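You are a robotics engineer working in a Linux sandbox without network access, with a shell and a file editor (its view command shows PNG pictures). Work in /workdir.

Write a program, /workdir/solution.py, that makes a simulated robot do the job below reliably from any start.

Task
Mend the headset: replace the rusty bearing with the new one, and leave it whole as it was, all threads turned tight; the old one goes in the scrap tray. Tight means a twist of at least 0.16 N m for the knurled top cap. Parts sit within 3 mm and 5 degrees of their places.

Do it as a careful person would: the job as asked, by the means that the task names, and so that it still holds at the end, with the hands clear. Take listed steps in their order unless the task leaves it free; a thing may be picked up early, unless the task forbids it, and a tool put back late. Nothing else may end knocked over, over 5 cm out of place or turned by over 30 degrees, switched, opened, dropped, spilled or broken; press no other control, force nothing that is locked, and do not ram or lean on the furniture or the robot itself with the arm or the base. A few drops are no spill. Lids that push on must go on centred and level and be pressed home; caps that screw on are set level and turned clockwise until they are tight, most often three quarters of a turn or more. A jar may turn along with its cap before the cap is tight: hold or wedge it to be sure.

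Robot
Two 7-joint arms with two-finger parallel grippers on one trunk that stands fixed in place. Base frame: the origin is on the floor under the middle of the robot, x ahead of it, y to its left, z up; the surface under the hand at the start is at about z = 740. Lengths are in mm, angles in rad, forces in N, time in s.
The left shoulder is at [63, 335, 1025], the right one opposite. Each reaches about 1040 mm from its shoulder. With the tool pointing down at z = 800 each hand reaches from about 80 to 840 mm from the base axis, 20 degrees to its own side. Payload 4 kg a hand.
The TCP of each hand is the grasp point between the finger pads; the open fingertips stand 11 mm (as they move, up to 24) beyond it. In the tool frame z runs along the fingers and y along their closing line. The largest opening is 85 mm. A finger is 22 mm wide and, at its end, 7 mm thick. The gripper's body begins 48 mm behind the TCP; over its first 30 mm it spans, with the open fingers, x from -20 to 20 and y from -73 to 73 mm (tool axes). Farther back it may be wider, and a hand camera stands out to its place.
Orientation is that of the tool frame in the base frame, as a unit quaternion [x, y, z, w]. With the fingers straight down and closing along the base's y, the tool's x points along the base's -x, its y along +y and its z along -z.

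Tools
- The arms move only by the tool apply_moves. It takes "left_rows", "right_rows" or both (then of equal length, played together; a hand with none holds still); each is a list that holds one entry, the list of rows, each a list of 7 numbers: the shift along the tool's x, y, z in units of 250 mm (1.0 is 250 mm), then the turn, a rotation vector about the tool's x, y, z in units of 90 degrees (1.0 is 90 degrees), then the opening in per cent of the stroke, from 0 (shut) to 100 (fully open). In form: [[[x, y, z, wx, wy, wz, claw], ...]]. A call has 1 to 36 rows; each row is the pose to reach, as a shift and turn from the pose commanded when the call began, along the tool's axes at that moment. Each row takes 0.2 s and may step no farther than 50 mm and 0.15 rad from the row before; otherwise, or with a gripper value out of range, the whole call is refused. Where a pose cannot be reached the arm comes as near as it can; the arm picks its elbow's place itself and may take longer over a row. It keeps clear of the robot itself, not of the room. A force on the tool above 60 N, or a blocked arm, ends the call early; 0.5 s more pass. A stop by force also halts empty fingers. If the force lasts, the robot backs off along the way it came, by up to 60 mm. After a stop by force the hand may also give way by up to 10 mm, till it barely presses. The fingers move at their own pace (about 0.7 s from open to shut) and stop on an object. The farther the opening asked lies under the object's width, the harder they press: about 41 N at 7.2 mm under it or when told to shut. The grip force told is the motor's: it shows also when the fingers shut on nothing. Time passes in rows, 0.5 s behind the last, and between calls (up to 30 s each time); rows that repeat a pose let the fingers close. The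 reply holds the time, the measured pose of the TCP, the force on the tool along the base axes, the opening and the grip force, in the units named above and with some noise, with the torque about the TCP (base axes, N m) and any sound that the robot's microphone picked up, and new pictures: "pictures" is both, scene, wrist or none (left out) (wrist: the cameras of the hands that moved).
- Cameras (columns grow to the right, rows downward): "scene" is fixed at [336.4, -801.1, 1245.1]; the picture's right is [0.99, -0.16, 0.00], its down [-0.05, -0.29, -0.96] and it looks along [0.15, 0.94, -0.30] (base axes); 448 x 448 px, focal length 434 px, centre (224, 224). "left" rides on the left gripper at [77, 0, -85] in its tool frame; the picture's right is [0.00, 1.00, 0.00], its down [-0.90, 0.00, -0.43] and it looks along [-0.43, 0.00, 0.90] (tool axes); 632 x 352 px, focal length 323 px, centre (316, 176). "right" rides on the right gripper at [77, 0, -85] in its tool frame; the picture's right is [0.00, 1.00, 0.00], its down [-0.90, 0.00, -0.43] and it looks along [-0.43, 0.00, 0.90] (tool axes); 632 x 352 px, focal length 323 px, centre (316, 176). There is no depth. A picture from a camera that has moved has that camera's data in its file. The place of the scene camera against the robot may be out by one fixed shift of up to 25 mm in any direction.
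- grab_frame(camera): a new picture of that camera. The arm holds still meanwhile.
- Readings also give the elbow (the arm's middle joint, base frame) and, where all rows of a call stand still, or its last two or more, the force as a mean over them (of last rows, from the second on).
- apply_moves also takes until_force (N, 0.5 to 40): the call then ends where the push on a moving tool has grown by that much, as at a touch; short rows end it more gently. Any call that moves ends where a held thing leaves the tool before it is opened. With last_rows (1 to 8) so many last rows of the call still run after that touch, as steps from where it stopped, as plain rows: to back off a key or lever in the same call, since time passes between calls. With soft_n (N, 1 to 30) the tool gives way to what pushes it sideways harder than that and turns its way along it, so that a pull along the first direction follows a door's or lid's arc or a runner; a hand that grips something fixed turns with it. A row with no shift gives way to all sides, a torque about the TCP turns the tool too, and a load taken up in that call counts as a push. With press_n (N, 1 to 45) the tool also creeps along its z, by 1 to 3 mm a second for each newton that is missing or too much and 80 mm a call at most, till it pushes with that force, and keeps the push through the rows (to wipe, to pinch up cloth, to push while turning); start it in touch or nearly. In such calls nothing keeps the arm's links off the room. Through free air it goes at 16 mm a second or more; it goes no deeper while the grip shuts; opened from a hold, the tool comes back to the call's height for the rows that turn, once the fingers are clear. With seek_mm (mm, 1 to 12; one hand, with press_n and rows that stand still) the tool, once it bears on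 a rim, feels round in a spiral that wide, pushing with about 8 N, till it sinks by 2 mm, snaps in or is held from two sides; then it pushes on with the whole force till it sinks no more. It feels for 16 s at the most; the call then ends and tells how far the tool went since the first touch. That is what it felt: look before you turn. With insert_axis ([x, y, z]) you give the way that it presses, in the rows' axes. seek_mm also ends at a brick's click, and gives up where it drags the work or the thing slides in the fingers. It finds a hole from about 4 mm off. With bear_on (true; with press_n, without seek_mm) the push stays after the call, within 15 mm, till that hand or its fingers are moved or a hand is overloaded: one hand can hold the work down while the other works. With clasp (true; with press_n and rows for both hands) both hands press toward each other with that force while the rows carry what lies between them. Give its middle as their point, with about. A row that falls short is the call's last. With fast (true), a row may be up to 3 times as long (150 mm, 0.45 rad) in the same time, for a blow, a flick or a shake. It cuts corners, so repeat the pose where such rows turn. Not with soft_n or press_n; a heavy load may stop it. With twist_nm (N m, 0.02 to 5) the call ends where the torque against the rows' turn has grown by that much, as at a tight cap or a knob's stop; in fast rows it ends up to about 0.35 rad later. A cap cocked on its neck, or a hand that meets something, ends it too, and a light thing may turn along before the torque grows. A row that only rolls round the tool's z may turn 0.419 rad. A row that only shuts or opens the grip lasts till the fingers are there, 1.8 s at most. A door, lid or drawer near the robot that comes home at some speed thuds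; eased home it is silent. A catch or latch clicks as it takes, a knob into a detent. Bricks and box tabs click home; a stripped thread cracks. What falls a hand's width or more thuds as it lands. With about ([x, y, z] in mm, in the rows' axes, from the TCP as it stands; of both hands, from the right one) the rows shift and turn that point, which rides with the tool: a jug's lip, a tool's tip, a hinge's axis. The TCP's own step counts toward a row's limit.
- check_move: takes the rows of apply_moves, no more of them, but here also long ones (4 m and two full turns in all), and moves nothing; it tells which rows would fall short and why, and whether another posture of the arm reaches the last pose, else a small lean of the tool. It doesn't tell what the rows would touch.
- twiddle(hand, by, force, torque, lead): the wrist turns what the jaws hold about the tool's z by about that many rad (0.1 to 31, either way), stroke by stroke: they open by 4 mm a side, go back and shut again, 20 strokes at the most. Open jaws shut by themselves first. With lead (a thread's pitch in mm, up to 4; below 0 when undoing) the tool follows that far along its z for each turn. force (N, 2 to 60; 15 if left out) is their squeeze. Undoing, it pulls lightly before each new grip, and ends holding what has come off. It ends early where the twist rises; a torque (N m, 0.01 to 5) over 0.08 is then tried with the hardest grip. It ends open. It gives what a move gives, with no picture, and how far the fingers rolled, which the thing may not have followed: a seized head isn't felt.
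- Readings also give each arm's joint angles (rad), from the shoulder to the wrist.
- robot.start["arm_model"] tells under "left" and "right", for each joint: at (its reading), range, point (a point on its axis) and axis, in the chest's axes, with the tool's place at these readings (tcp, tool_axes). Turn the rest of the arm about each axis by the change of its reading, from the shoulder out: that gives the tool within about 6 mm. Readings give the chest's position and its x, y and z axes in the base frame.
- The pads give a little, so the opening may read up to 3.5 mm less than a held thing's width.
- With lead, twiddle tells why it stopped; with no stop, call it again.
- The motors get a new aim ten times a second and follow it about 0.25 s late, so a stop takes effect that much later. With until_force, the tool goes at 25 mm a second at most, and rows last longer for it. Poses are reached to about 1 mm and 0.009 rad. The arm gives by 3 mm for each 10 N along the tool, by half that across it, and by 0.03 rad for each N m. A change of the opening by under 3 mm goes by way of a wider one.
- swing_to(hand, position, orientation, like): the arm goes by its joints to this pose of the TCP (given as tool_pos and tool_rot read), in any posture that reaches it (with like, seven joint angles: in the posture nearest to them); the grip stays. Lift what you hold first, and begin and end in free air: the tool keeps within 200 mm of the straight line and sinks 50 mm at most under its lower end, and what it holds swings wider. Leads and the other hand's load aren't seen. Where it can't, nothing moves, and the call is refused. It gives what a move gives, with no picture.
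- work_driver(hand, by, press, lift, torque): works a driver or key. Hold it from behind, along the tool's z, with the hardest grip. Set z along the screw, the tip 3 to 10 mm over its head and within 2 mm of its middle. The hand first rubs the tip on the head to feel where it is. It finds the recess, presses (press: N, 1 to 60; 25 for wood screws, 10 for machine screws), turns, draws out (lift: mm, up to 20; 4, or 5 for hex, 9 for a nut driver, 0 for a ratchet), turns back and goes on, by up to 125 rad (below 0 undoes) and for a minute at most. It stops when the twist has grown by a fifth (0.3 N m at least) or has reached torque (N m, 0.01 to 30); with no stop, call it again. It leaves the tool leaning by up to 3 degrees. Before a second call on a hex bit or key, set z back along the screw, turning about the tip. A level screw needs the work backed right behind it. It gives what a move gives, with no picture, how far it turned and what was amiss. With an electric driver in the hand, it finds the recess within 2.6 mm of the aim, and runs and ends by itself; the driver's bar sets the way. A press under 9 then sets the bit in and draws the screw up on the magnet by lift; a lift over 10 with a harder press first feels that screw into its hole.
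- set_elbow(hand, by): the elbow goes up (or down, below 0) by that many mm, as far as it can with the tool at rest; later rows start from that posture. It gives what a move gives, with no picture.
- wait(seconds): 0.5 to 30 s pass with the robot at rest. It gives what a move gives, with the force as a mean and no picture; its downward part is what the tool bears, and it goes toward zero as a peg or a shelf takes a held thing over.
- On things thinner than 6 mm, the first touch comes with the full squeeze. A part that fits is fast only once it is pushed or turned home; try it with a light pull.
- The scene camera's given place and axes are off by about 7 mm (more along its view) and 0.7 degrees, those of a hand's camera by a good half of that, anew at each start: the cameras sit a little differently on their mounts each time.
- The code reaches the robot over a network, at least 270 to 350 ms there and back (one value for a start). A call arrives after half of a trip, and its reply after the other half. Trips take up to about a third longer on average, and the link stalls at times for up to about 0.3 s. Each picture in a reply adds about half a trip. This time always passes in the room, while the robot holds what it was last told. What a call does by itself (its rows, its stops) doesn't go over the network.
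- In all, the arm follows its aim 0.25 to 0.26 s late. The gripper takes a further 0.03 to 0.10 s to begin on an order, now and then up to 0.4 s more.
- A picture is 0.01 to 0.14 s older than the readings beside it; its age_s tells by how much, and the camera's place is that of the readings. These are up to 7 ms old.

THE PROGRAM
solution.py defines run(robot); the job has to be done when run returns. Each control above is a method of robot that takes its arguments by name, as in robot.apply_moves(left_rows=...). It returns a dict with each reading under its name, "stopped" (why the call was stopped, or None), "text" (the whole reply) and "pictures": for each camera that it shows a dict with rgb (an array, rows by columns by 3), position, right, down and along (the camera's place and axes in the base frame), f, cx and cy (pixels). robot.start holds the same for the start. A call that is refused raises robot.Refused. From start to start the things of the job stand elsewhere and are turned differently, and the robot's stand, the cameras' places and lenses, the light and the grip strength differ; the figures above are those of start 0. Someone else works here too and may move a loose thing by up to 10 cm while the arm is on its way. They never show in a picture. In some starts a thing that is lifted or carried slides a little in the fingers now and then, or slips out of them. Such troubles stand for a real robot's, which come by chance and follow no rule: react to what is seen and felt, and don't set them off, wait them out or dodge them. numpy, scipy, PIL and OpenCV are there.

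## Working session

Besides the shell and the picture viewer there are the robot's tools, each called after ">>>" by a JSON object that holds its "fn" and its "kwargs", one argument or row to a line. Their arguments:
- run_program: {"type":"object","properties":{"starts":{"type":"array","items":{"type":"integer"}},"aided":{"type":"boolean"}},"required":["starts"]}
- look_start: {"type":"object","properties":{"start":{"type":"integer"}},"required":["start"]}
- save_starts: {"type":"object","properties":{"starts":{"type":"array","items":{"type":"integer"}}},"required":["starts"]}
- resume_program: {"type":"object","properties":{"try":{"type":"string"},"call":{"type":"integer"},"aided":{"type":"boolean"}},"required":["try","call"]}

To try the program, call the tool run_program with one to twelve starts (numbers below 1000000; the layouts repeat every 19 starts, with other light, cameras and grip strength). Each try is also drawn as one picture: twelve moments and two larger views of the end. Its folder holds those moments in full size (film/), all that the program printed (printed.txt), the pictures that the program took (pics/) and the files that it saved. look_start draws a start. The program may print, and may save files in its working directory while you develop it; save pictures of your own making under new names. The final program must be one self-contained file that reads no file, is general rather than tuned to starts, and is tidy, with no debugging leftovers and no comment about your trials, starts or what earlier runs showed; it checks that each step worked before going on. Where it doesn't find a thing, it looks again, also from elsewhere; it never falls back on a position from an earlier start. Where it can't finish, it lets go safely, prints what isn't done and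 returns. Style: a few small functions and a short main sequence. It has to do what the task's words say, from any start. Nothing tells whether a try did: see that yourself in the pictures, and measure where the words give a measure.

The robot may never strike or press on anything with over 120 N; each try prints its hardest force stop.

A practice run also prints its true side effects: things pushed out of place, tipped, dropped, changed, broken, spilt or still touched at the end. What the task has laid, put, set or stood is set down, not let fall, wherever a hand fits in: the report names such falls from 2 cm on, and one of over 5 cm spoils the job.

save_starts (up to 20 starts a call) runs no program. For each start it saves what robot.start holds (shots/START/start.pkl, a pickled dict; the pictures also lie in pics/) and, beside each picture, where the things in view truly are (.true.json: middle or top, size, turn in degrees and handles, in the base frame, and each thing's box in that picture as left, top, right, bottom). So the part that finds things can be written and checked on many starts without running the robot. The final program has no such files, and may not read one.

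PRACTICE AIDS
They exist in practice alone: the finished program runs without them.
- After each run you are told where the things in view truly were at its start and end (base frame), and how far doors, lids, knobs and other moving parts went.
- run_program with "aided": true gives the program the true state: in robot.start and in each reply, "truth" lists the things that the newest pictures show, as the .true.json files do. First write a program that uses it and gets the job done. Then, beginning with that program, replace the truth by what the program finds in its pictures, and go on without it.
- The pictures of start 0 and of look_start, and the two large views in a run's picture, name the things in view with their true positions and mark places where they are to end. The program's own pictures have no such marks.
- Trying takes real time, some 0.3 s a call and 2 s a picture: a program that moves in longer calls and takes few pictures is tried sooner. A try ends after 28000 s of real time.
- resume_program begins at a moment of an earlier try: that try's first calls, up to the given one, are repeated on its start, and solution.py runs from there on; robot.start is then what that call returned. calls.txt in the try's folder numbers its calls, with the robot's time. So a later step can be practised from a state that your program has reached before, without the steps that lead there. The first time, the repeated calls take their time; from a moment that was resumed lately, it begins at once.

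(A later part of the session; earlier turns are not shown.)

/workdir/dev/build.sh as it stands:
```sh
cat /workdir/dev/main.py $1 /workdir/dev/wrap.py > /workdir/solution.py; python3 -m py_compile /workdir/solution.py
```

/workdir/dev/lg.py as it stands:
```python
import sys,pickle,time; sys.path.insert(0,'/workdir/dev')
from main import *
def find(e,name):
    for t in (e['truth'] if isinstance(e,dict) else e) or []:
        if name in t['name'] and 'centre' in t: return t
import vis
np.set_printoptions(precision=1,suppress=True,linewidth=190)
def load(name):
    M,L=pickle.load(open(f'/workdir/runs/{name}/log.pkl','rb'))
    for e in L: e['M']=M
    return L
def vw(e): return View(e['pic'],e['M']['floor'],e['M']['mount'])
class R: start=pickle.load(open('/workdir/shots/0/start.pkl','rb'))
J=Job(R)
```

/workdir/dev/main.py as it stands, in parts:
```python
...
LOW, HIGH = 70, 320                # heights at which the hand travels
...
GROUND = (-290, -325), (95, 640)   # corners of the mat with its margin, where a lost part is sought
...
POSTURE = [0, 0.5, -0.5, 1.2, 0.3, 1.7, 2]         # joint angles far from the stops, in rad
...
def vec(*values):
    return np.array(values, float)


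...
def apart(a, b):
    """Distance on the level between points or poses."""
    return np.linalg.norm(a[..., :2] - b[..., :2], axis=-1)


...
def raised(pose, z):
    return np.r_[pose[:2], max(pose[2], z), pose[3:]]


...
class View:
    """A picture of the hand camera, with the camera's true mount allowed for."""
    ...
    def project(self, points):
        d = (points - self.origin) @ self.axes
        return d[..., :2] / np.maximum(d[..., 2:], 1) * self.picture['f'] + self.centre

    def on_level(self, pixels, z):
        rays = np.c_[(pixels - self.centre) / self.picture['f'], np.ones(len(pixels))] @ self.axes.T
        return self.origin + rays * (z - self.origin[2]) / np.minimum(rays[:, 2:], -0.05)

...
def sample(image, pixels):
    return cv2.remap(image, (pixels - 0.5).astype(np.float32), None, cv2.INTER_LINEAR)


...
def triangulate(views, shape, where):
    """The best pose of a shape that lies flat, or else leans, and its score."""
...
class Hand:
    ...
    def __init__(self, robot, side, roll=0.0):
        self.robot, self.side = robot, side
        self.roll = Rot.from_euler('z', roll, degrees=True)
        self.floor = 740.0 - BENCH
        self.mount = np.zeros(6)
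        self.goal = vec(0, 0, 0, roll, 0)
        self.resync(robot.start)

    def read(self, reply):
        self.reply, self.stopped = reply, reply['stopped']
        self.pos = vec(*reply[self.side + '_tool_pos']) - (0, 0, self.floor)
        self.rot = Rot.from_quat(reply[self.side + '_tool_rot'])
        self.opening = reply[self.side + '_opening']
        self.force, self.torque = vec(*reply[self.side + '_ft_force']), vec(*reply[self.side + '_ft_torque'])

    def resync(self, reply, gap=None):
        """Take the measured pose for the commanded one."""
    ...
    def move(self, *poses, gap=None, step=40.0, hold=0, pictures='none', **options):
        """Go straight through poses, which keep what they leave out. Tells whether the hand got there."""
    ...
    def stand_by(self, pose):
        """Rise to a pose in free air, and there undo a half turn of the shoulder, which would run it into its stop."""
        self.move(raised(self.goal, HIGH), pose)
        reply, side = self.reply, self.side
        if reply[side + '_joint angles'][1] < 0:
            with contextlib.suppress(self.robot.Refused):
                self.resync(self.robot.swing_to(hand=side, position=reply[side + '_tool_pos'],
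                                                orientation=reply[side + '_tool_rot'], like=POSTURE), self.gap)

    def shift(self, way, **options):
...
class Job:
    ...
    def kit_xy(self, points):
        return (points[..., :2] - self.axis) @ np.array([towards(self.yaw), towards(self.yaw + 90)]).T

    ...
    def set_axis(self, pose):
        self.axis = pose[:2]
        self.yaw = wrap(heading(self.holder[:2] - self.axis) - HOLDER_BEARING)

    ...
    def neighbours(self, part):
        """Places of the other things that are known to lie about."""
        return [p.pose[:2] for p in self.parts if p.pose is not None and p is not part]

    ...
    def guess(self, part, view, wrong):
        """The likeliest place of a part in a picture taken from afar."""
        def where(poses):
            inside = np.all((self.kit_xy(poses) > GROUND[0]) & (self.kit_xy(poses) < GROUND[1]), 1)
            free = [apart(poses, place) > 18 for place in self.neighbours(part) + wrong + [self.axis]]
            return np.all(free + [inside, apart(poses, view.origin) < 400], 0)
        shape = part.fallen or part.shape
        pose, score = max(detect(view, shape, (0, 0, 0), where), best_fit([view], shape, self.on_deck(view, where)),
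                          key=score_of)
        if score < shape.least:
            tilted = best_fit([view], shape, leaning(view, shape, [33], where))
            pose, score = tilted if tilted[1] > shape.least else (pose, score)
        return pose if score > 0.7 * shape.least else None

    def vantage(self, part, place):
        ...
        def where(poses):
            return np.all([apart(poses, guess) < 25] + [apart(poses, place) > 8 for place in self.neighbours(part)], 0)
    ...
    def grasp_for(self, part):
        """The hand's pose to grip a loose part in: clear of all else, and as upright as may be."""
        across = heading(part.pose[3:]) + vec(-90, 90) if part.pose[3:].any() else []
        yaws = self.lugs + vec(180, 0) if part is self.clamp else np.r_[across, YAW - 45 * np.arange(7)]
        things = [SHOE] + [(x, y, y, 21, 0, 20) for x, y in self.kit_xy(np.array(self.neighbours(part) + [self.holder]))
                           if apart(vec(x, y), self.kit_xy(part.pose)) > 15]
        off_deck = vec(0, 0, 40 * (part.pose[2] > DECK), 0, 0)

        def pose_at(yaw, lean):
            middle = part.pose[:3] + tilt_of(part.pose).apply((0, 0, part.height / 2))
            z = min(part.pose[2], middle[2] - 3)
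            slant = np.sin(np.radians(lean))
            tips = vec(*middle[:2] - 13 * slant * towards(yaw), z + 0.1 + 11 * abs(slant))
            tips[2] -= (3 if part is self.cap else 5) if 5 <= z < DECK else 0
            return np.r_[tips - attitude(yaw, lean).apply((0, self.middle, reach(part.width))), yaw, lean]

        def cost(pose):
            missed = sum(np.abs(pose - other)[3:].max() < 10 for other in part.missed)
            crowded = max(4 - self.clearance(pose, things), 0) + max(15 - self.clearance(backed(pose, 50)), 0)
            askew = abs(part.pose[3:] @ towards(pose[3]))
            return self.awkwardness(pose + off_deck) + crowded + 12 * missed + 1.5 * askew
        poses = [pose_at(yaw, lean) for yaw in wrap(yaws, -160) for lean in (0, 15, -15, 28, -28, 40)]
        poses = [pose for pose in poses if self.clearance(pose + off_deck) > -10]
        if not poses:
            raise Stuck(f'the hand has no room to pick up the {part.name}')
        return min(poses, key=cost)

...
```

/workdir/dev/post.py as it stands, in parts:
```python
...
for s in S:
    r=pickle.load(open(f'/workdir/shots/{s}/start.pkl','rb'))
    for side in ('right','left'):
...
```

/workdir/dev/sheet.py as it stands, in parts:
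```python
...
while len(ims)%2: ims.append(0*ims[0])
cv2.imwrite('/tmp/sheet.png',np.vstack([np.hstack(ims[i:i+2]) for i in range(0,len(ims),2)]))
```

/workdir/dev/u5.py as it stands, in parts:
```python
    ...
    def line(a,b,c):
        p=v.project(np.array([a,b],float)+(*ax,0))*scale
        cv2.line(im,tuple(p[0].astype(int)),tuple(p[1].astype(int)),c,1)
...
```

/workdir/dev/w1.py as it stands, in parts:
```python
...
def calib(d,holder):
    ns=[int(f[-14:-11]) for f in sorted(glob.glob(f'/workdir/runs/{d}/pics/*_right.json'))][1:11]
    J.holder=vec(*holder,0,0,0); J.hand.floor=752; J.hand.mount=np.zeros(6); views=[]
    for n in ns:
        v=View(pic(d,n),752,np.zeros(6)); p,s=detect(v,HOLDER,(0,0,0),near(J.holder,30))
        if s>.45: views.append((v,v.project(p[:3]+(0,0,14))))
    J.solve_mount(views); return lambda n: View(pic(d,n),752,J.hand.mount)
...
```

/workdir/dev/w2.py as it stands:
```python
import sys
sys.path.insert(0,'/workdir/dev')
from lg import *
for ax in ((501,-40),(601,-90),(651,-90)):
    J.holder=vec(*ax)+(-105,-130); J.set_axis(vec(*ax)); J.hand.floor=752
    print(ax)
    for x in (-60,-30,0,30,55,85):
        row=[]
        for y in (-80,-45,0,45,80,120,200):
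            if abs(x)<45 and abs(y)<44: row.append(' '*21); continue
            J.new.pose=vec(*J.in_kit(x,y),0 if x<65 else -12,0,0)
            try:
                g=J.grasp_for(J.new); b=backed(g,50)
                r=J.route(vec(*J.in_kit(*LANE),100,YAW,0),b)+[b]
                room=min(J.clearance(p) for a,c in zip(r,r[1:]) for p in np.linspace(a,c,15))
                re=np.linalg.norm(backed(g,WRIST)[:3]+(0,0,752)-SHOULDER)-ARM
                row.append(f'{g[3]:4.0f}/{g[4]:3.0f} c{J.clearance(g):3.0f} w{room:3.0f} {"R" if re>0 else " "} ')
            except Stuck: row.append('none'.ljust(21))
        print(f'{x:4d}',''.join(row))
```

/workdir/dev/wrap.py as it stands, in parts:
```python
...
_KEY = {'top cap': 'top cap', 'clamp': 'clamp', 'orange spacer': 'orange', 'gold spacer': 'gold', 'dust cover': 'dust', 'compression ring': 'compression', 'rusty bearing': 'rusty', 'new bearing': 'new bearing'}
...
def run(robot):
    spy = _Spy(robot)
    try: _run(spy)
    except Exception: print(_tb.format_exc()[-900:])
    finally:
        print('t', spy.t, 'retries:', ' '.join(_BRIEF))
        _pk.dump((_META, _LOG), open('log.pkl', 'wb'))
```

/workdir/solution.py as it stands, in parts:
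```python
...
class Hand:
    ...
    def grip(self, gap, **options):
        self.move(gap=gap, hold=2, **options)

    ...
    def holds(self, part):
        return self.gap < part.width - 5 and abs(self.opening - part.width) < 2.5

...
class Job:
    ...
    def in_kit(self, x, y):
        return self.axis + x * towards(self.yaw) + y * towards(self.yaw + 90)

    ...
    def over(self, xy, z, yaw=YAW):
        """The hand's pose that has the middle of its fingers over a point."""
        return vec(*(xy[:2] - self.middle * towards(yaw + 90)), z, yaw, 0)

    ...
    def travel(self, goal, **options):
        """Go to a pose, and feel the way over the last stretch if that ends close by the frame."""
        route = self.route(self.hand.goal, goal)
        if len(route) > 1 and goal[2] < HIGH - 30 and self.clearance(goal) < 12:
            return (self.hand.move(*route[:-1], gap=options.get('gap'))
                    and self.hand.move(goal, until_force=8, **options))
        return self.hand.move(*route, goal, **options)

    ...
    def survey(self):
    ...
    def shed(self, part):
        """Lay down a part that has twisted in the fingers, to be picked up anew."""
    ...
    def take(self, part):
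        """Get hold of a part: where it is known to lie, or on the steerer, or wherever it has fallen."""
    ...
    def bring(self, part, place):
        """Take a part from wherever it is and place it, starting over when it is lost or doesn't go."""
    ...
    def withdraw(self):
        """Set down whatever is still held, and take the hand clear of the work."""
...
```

```bash
cd /workdir; python3 - <<'E'
s=open('dev/main.py').read()
def rep(a,b):
    global s
    assert s.count(a)==1,a
    s=s.replace(a,b)
rep('''        self.goal = vec(0, 0, 0, roll, 0)
        self.resync(robot.start)
''','''        wound = robot.start[side + '_joint angles'][6] < 0  # the wrist stands a full turn from its usual angle
        self.goal = vec(0, 0, 0, roll + wound * (360 if side == 'left' else -360), 0)
        self.resync(robot.start)
''')
rep('''        """Rise to a pose in free air, and there undo a half turn of the shoulder, which would run it into its stop."""
        self.move(raised(self.goal, HIGH), pose)
        reply, side = self.reply, self.side
        if reply[side + '_joint angles'][1] < 0:
            with contextlib.suppress(self.robot.Refused):
                self.resync(self.robot.swing_to(hand=side, position=reply[side + '_tool_pos'],
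                                                orientation=reply[side + '_tool_rot'], like=POSTURE), self.gap)
''','''        """Rise to a pose in free air, and there leave a posture that would run a joint into its stop."""
        self.move(raised(self.goal, HIGH), pose)
        reply, side = self.reply, self.side
        joints = vec(*reply[side + '_joint angles'])
        if joints[1] < 0 or np.abs(joints - POSTURE).max() > 2:
            with contextlib.suppress(self.robot.Refused):
                self.resync(self.robot.swing_to(hand=side, position=reply[side + '_tool_pos'],
                                                orientation=reply[side + '_tool_rot'], like=POSTURE), self.gap)
''')
rep('''        def where(poses):
            return np.all([apart(poses, guess) < 25] + [apart(poses, place) > 8 for place in self.neighbours(part)], 0)
        shape = part.fallen or part.shape
        pose, score = triangulate(views, shape, where)
        if score < shape.least:
''','''        def where(poses, radius=25):
            others = [place for place in self.neighbours(part) if apart(place, guess) > 4]
            return np.all([apart(poses, guess) < radius] + [apart(poses, place) > 8 for place in others], 0)
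        shape = part.fallen or part.shape
        pose, score = triangulate(views, shape, where)
        if score < shape.least or not where(pose, 50):
''')
rep('''        return pose if score > 0.7 * shape.least else None
''','''        return pose if score > 0.7 * shape.least and where(pose[None], 8) else None
''')
rep('''        def where(poses):
            inside = np.all((self.kit_xy(poses) > GROUND[0]) & (self.kit_xy(poses) < GROUND[1]), 1)
            free = [apart(poses, place) > 18 for''','''        def where(poses, berth=18):
            inside = np.all((self.kit_xy(poses) > GROUND[0]) & (self.kit_xy(poses) < GROUND[1]), 1)
            free = [apart(poses, place) > berth for''')
rep('''for lean in (0, 15, -15, 28, -28, 40)]''','''for lean in (0, 15, -15, 28, -28, 40, 57)]''')
open('dev/main.py','w').write(s)
E
sed -i 's/for ax in .*/for ax in ((601,-90),):/; s/(-60,-30,0,30,55,85)/(-60,-45,-30,-15,0,30,55,85)/' dev/w2.py; python3 dev/w2.py; cat dev/ins2.py; cat > dev/w3.py <<'E'
from w1 import *
V=calib('041_start167',(446,-320)); J.set_axis(vec(551,-190)); J.yaw=0
def tri(obs):
    A=np.zeros((3,3)); b=np.zeros(3)
    for n,px in obs:
        v=V(n); d=v.axes@np.r_[(vec(*px)-v.centre)/v.picture['f'],1]; d/=np.linalg.norm(d); P=np.eye(3)-np.outer(d,d); A+=P; b+=P@v.origin
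    p=np.linalg.solve(A,b); return np.r_[J.kit_xy(p),p[2]]
def lv(n,px,z): return J.kit_xy(V(n).on_level(np.array([px],float),z))[0]
print('poster corner',lv(186,(118,195),-12),lv(163,(331,232),-12),'far end',lv(163,(625,168),-12))
print('shoe',lv(186,(293,220),12),lv(186,(353,220),12),lv(186,(353,256),12))
print('mat edge',lv(186,(240,50),0),lv(186,(262,330),0))
E
cd dev; python3 w3.py
```

```text
(601, -90)
 -60  -65/  0 c 15 w 15   -290/-15 c 17 w 21    -20/-28 c 20 w 43   -200/ 40 c 16 w 31   -155/ 40 c 17 w 24   -155/ 40 c 17 w 24   -200/ 57 c  8 w 22   
 -45  -65/ 15 c 15 w 23   -290/-28 c 20 w 21    -20/-28 c  8 w 29   -200/ 57 c 11 w 29   -155/ 57 c 21 w 21   -155/ 57 c 16 w 21   -200/ 57 c -1 w  7   
 -30 -245/  0 c 14 w 14   -290/-28 c 18 w 21                        -200/ 57 c -2 w 20   -155/ 57 c 10 w 27   -155/ 57 c  7 w 16   none                 
 -15 -245/-15 c 24 w 26   -110/ 57 c 18 w 36                        none                 -155/ 57 c -4 w 15   -155/ 57 c -5 w  2   none                 
   0 -245/-15 c 21 w 26   -290/-28 c  8 w 26                        none                 none                 none                 none                 
  30 -290/-15 c 19 w 25   -290/-28 c -2 w 20                        none                 none                 none                 none                 
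  55 -110/ 57 c 13 w 26   -110/ 57 c  5 w 26   none                 none                 none                 none                 none                 
  85 -155/ 40 c  0 w 19   none                 none                 none                 none                 none                 none                 


import json as _js
RNG = np.random.default_rng()
def trials(job, part, count, out):
    hand = job.hand; is_cap = part is job.cap; rim = STEERER_TOP + STEM * is_cap
    for n in range(count):
        for _ in range(8):
            if hand.holds(part) or job.take(part):
                if part.flipped: return
                job.look_from(raised(job.carrying(part, job.axis, rim + 15), HIGH))
                if hand.holds(part):
                    job.check_hold(part)
                    if abs(job.held_tilt) <= 5: break
                    job.park(part)
        else: return
        err = (0.8, 1.3)[n % 2] * towards(RNG.uniform(0, 360)); held0 = job.held.copy()
        t0, n0, axis = hand.reply['t'], job.robot.n, job.axis
        job.axis = axis + err
        entered = job.enter(part, rim); t1, n1 = hand.reply['t'], job.robot.n
        job.axis = axis
        at = np.round(job.held_at() - np.r_[job.axis, 0], 1).tolist()
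        goal = max(258, part.seat + 3)
        for _ in range(2):
            if entered and not is_cap and job.holds_above(part, goal + 3):
                hand.move(job.carrying(part, job.held_at(), goal), step=4, until_force=9)
        deep = np.round(job.held_at() - np.r_[job.axis, 0], 1).tolist()
        if hand.holds(part): job.lift_off()
        if hand.holds(part):
            hand.move(raised(hand.goal, HIGH), hold=1, pictures='wrist'); job.check_hold(part)
        print(_js.dumps(dict(part=part.name, err=np.round(err, 1).tolist(), calls=n1 - n0, n=n0, entered=bool(entered), at=at, deep=deep, dt=round(t1 - t0, 1), holds=bool(hand.holds(part)), op=hand.opening, tilt=round(float(job.held_tilt), 1), slide=np.round(job.held - held0, 1).tolist(), t=t1)), file=out, flush=True)
def to_deck(job, part):
    hand = job.hand
    for _ in range(4):
        if hand.holds(part) or job.take(part): break
    x, y = RNG.uniform(-25, 15), RNG.uniform(195, 270)
    xy = job.in_kit(x, y); z = DECK + y * 0.14
    def pose(z): return vec(*(vec(*xy, z) - attitude(-90, 15).apply(job.held)), -90, 15)
    job.travel(pose(z + 45)); hand.move(pose(z + 18), pose(z - 5), step=(8, 2), until_force=3)
    print('DECK', part.name, np.round(job.held_at(), 1), 'kit', round(x), round(y), 't', hand.reply['t'])
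    hand.grip(part.width + 14); hand.move(backed(hand.goal, 50))
def run(robot):
    job = Job(robot); out = open('ins.txt', 'w')
    job.survey()
    for part in [job.cap] + job.stack[::-1]: job.bring(part, job.park)
    job.find_tray()
    to_deck(job, job.rusty)
    try: job.bring(job.rusty, job.scrap)
    except Stuck as e: print('STUCK', e)
    print('deck done', job.hand.reply['t'])
    for part, n in [(job.new, 2), (job.ring, 2), (job.cover, 1), (job.gold, 1), (job.orange, 0), (job.clamp, 1), (job.cap, 2)]:
        if part is job.cap: job.square_clamp()
        if part is job.orange and job.axis[0] < 620: to_deck(job, part)
        trials(job, part, n, out)
        job.bring(part, job.put_on)
    job.tighten()
    job.withdraw()
poster corner [211.8 -38.7] [214.3 -41.9] far end [252.  381.6]
shoe [ 29.7 -23.7] [-29.9 -23.7] [-32.2  21.1]
mat edge [  69.5 -180.3] [ 73.7 146.8]
```

```bash
cd /workdir/dev; cat > w4.py <<'E'
from lg import *
import json
tiles=[]
for s in range(209,228):
    r=pickle.load(open(f'/workdir/shots/{s}/start.pkl','rb'))
    T=json.load(open(f'/workdir/shots/{s}/pics/000_scene.true.json')); T=T if isinstance(T,list) else T.get('things') or T.get('truth')
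    ax=np.array(find(T,'top cap')['centre'][:2])
    v=View(r['pictures']['left'],752,np.zeros(6))
    X,Y=np.mgrid[0:320:1.6,-250:350:1.6]
    P=np.dstack([X+ax[0],Y+ax[1],0*X-12]); im=sample(v.rgb,v.project(P)).astype(np.uint8)[...,::-1].copy()
    for x in (100,200): cv2.line(im,(0,int(x/1.6)),(400,int(x/1.6)),(0,0,255),1)
    cv2.putText(im,str(s%19),(3,15),0,0.5,(0,255,255),1); tiles.append(im)
tiles.append(0*im)
cv2.imwrite('/tmp/sheet.png',np.vstack([np.hstack(tiles[i:i+4]) for i in range(0,20,4)]))
E
python3 w4.py
```

```text
(no output)
```

View /tmp/sheet.png

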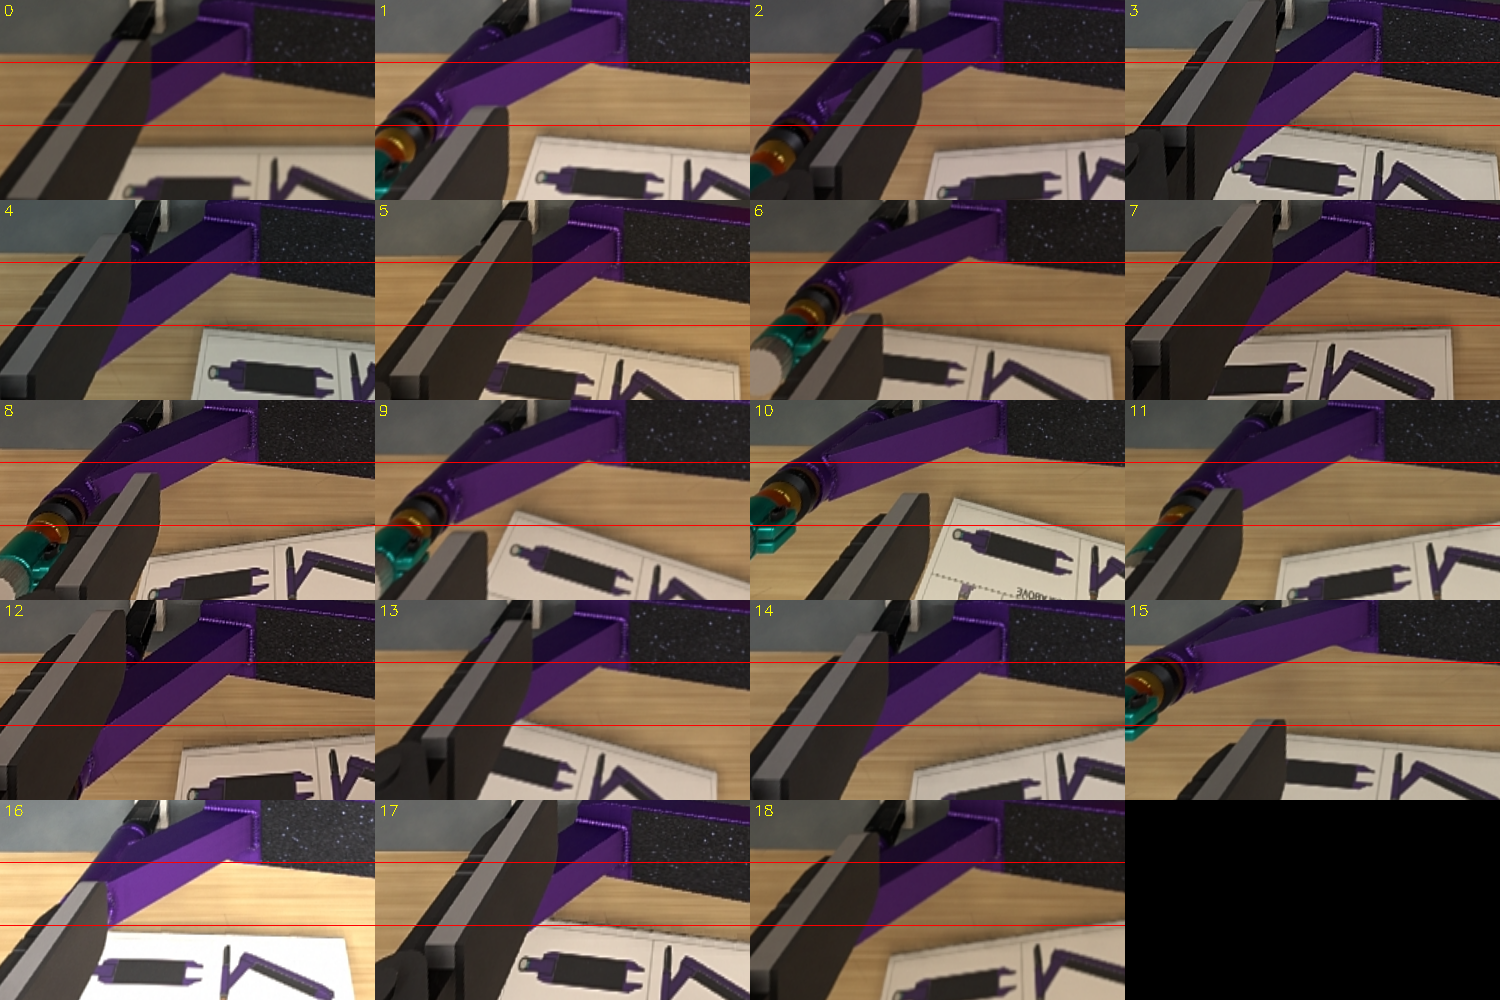

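```bash
cd /workdir; cat > dev/drop.py <<'E'


RNG = np.random.default_rng()
def seen(job, part):
    for t in job.robot.last.get('truth') or []:
        if _KEY[part.name] in t['name'] and 'centre' in t:
            return f"{np.round(job.kit_xy(np.array(t['centre'], float))).astype(int).tolist()} z{t['foot_top_z'][0] - 752:.0f} tilt {t['tilt']:.0f}"
def run(robot):
    job = Job(robot); hand = job.hand
    job.survey()
    print('joints', hand.reply['right_joint angles'], hand.reply['left_joint angles'])
    last = {}
    look = job.look_from
    def look_from(*a, **k):
        v = look(*a, **k)
        if 'part' in last and not last.get('at'): last['at'] = seen(job, last['part'])
        return v
    job.look_from = look_from
    for part in [job.cap] + job.stack[::-1] + [job.rusty, job.new]:
        try:
            for _ in range(4):
                if hand.holds(part) or job.take(part): break
            d = (RNG.uniform(-40, 0) if RNG.random() < 0.6 else RNG.uniform(-5, 3), RNG.uniform(-3, 3))
            job.travel(job.over(job.in_kit(*d), HIGH, hand.goal[3]))
            hand.grip(part.width + 8)
            last.clear(); last['part'] = part; part.searches = 2; t0 = hand.reply['t']
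            job.bring(part, job.scrap if part is job.rusty else job.park); end = 'ok'
        except Stuck as e:
            end = str(e); part.pose = part.pose if part.pose is not None else vec(0, 0, 5, 0, 0)
            if hand.holds(part): job.shed(part)
        print(part.name, 'off', np.round(d), 'lay', last.get('at'), '->', end, round(hand.reply['t'] - t0), 's')
    job.withdraw()
E
sh dev/build.sh dev/drop.py; sed -i "s/print('t', spy.t, 'retries:', ' '.join(_BRIEF))/_say('retries:', ' '.join(_BRIEF))/" solution.py
```

```text
(no output)
```

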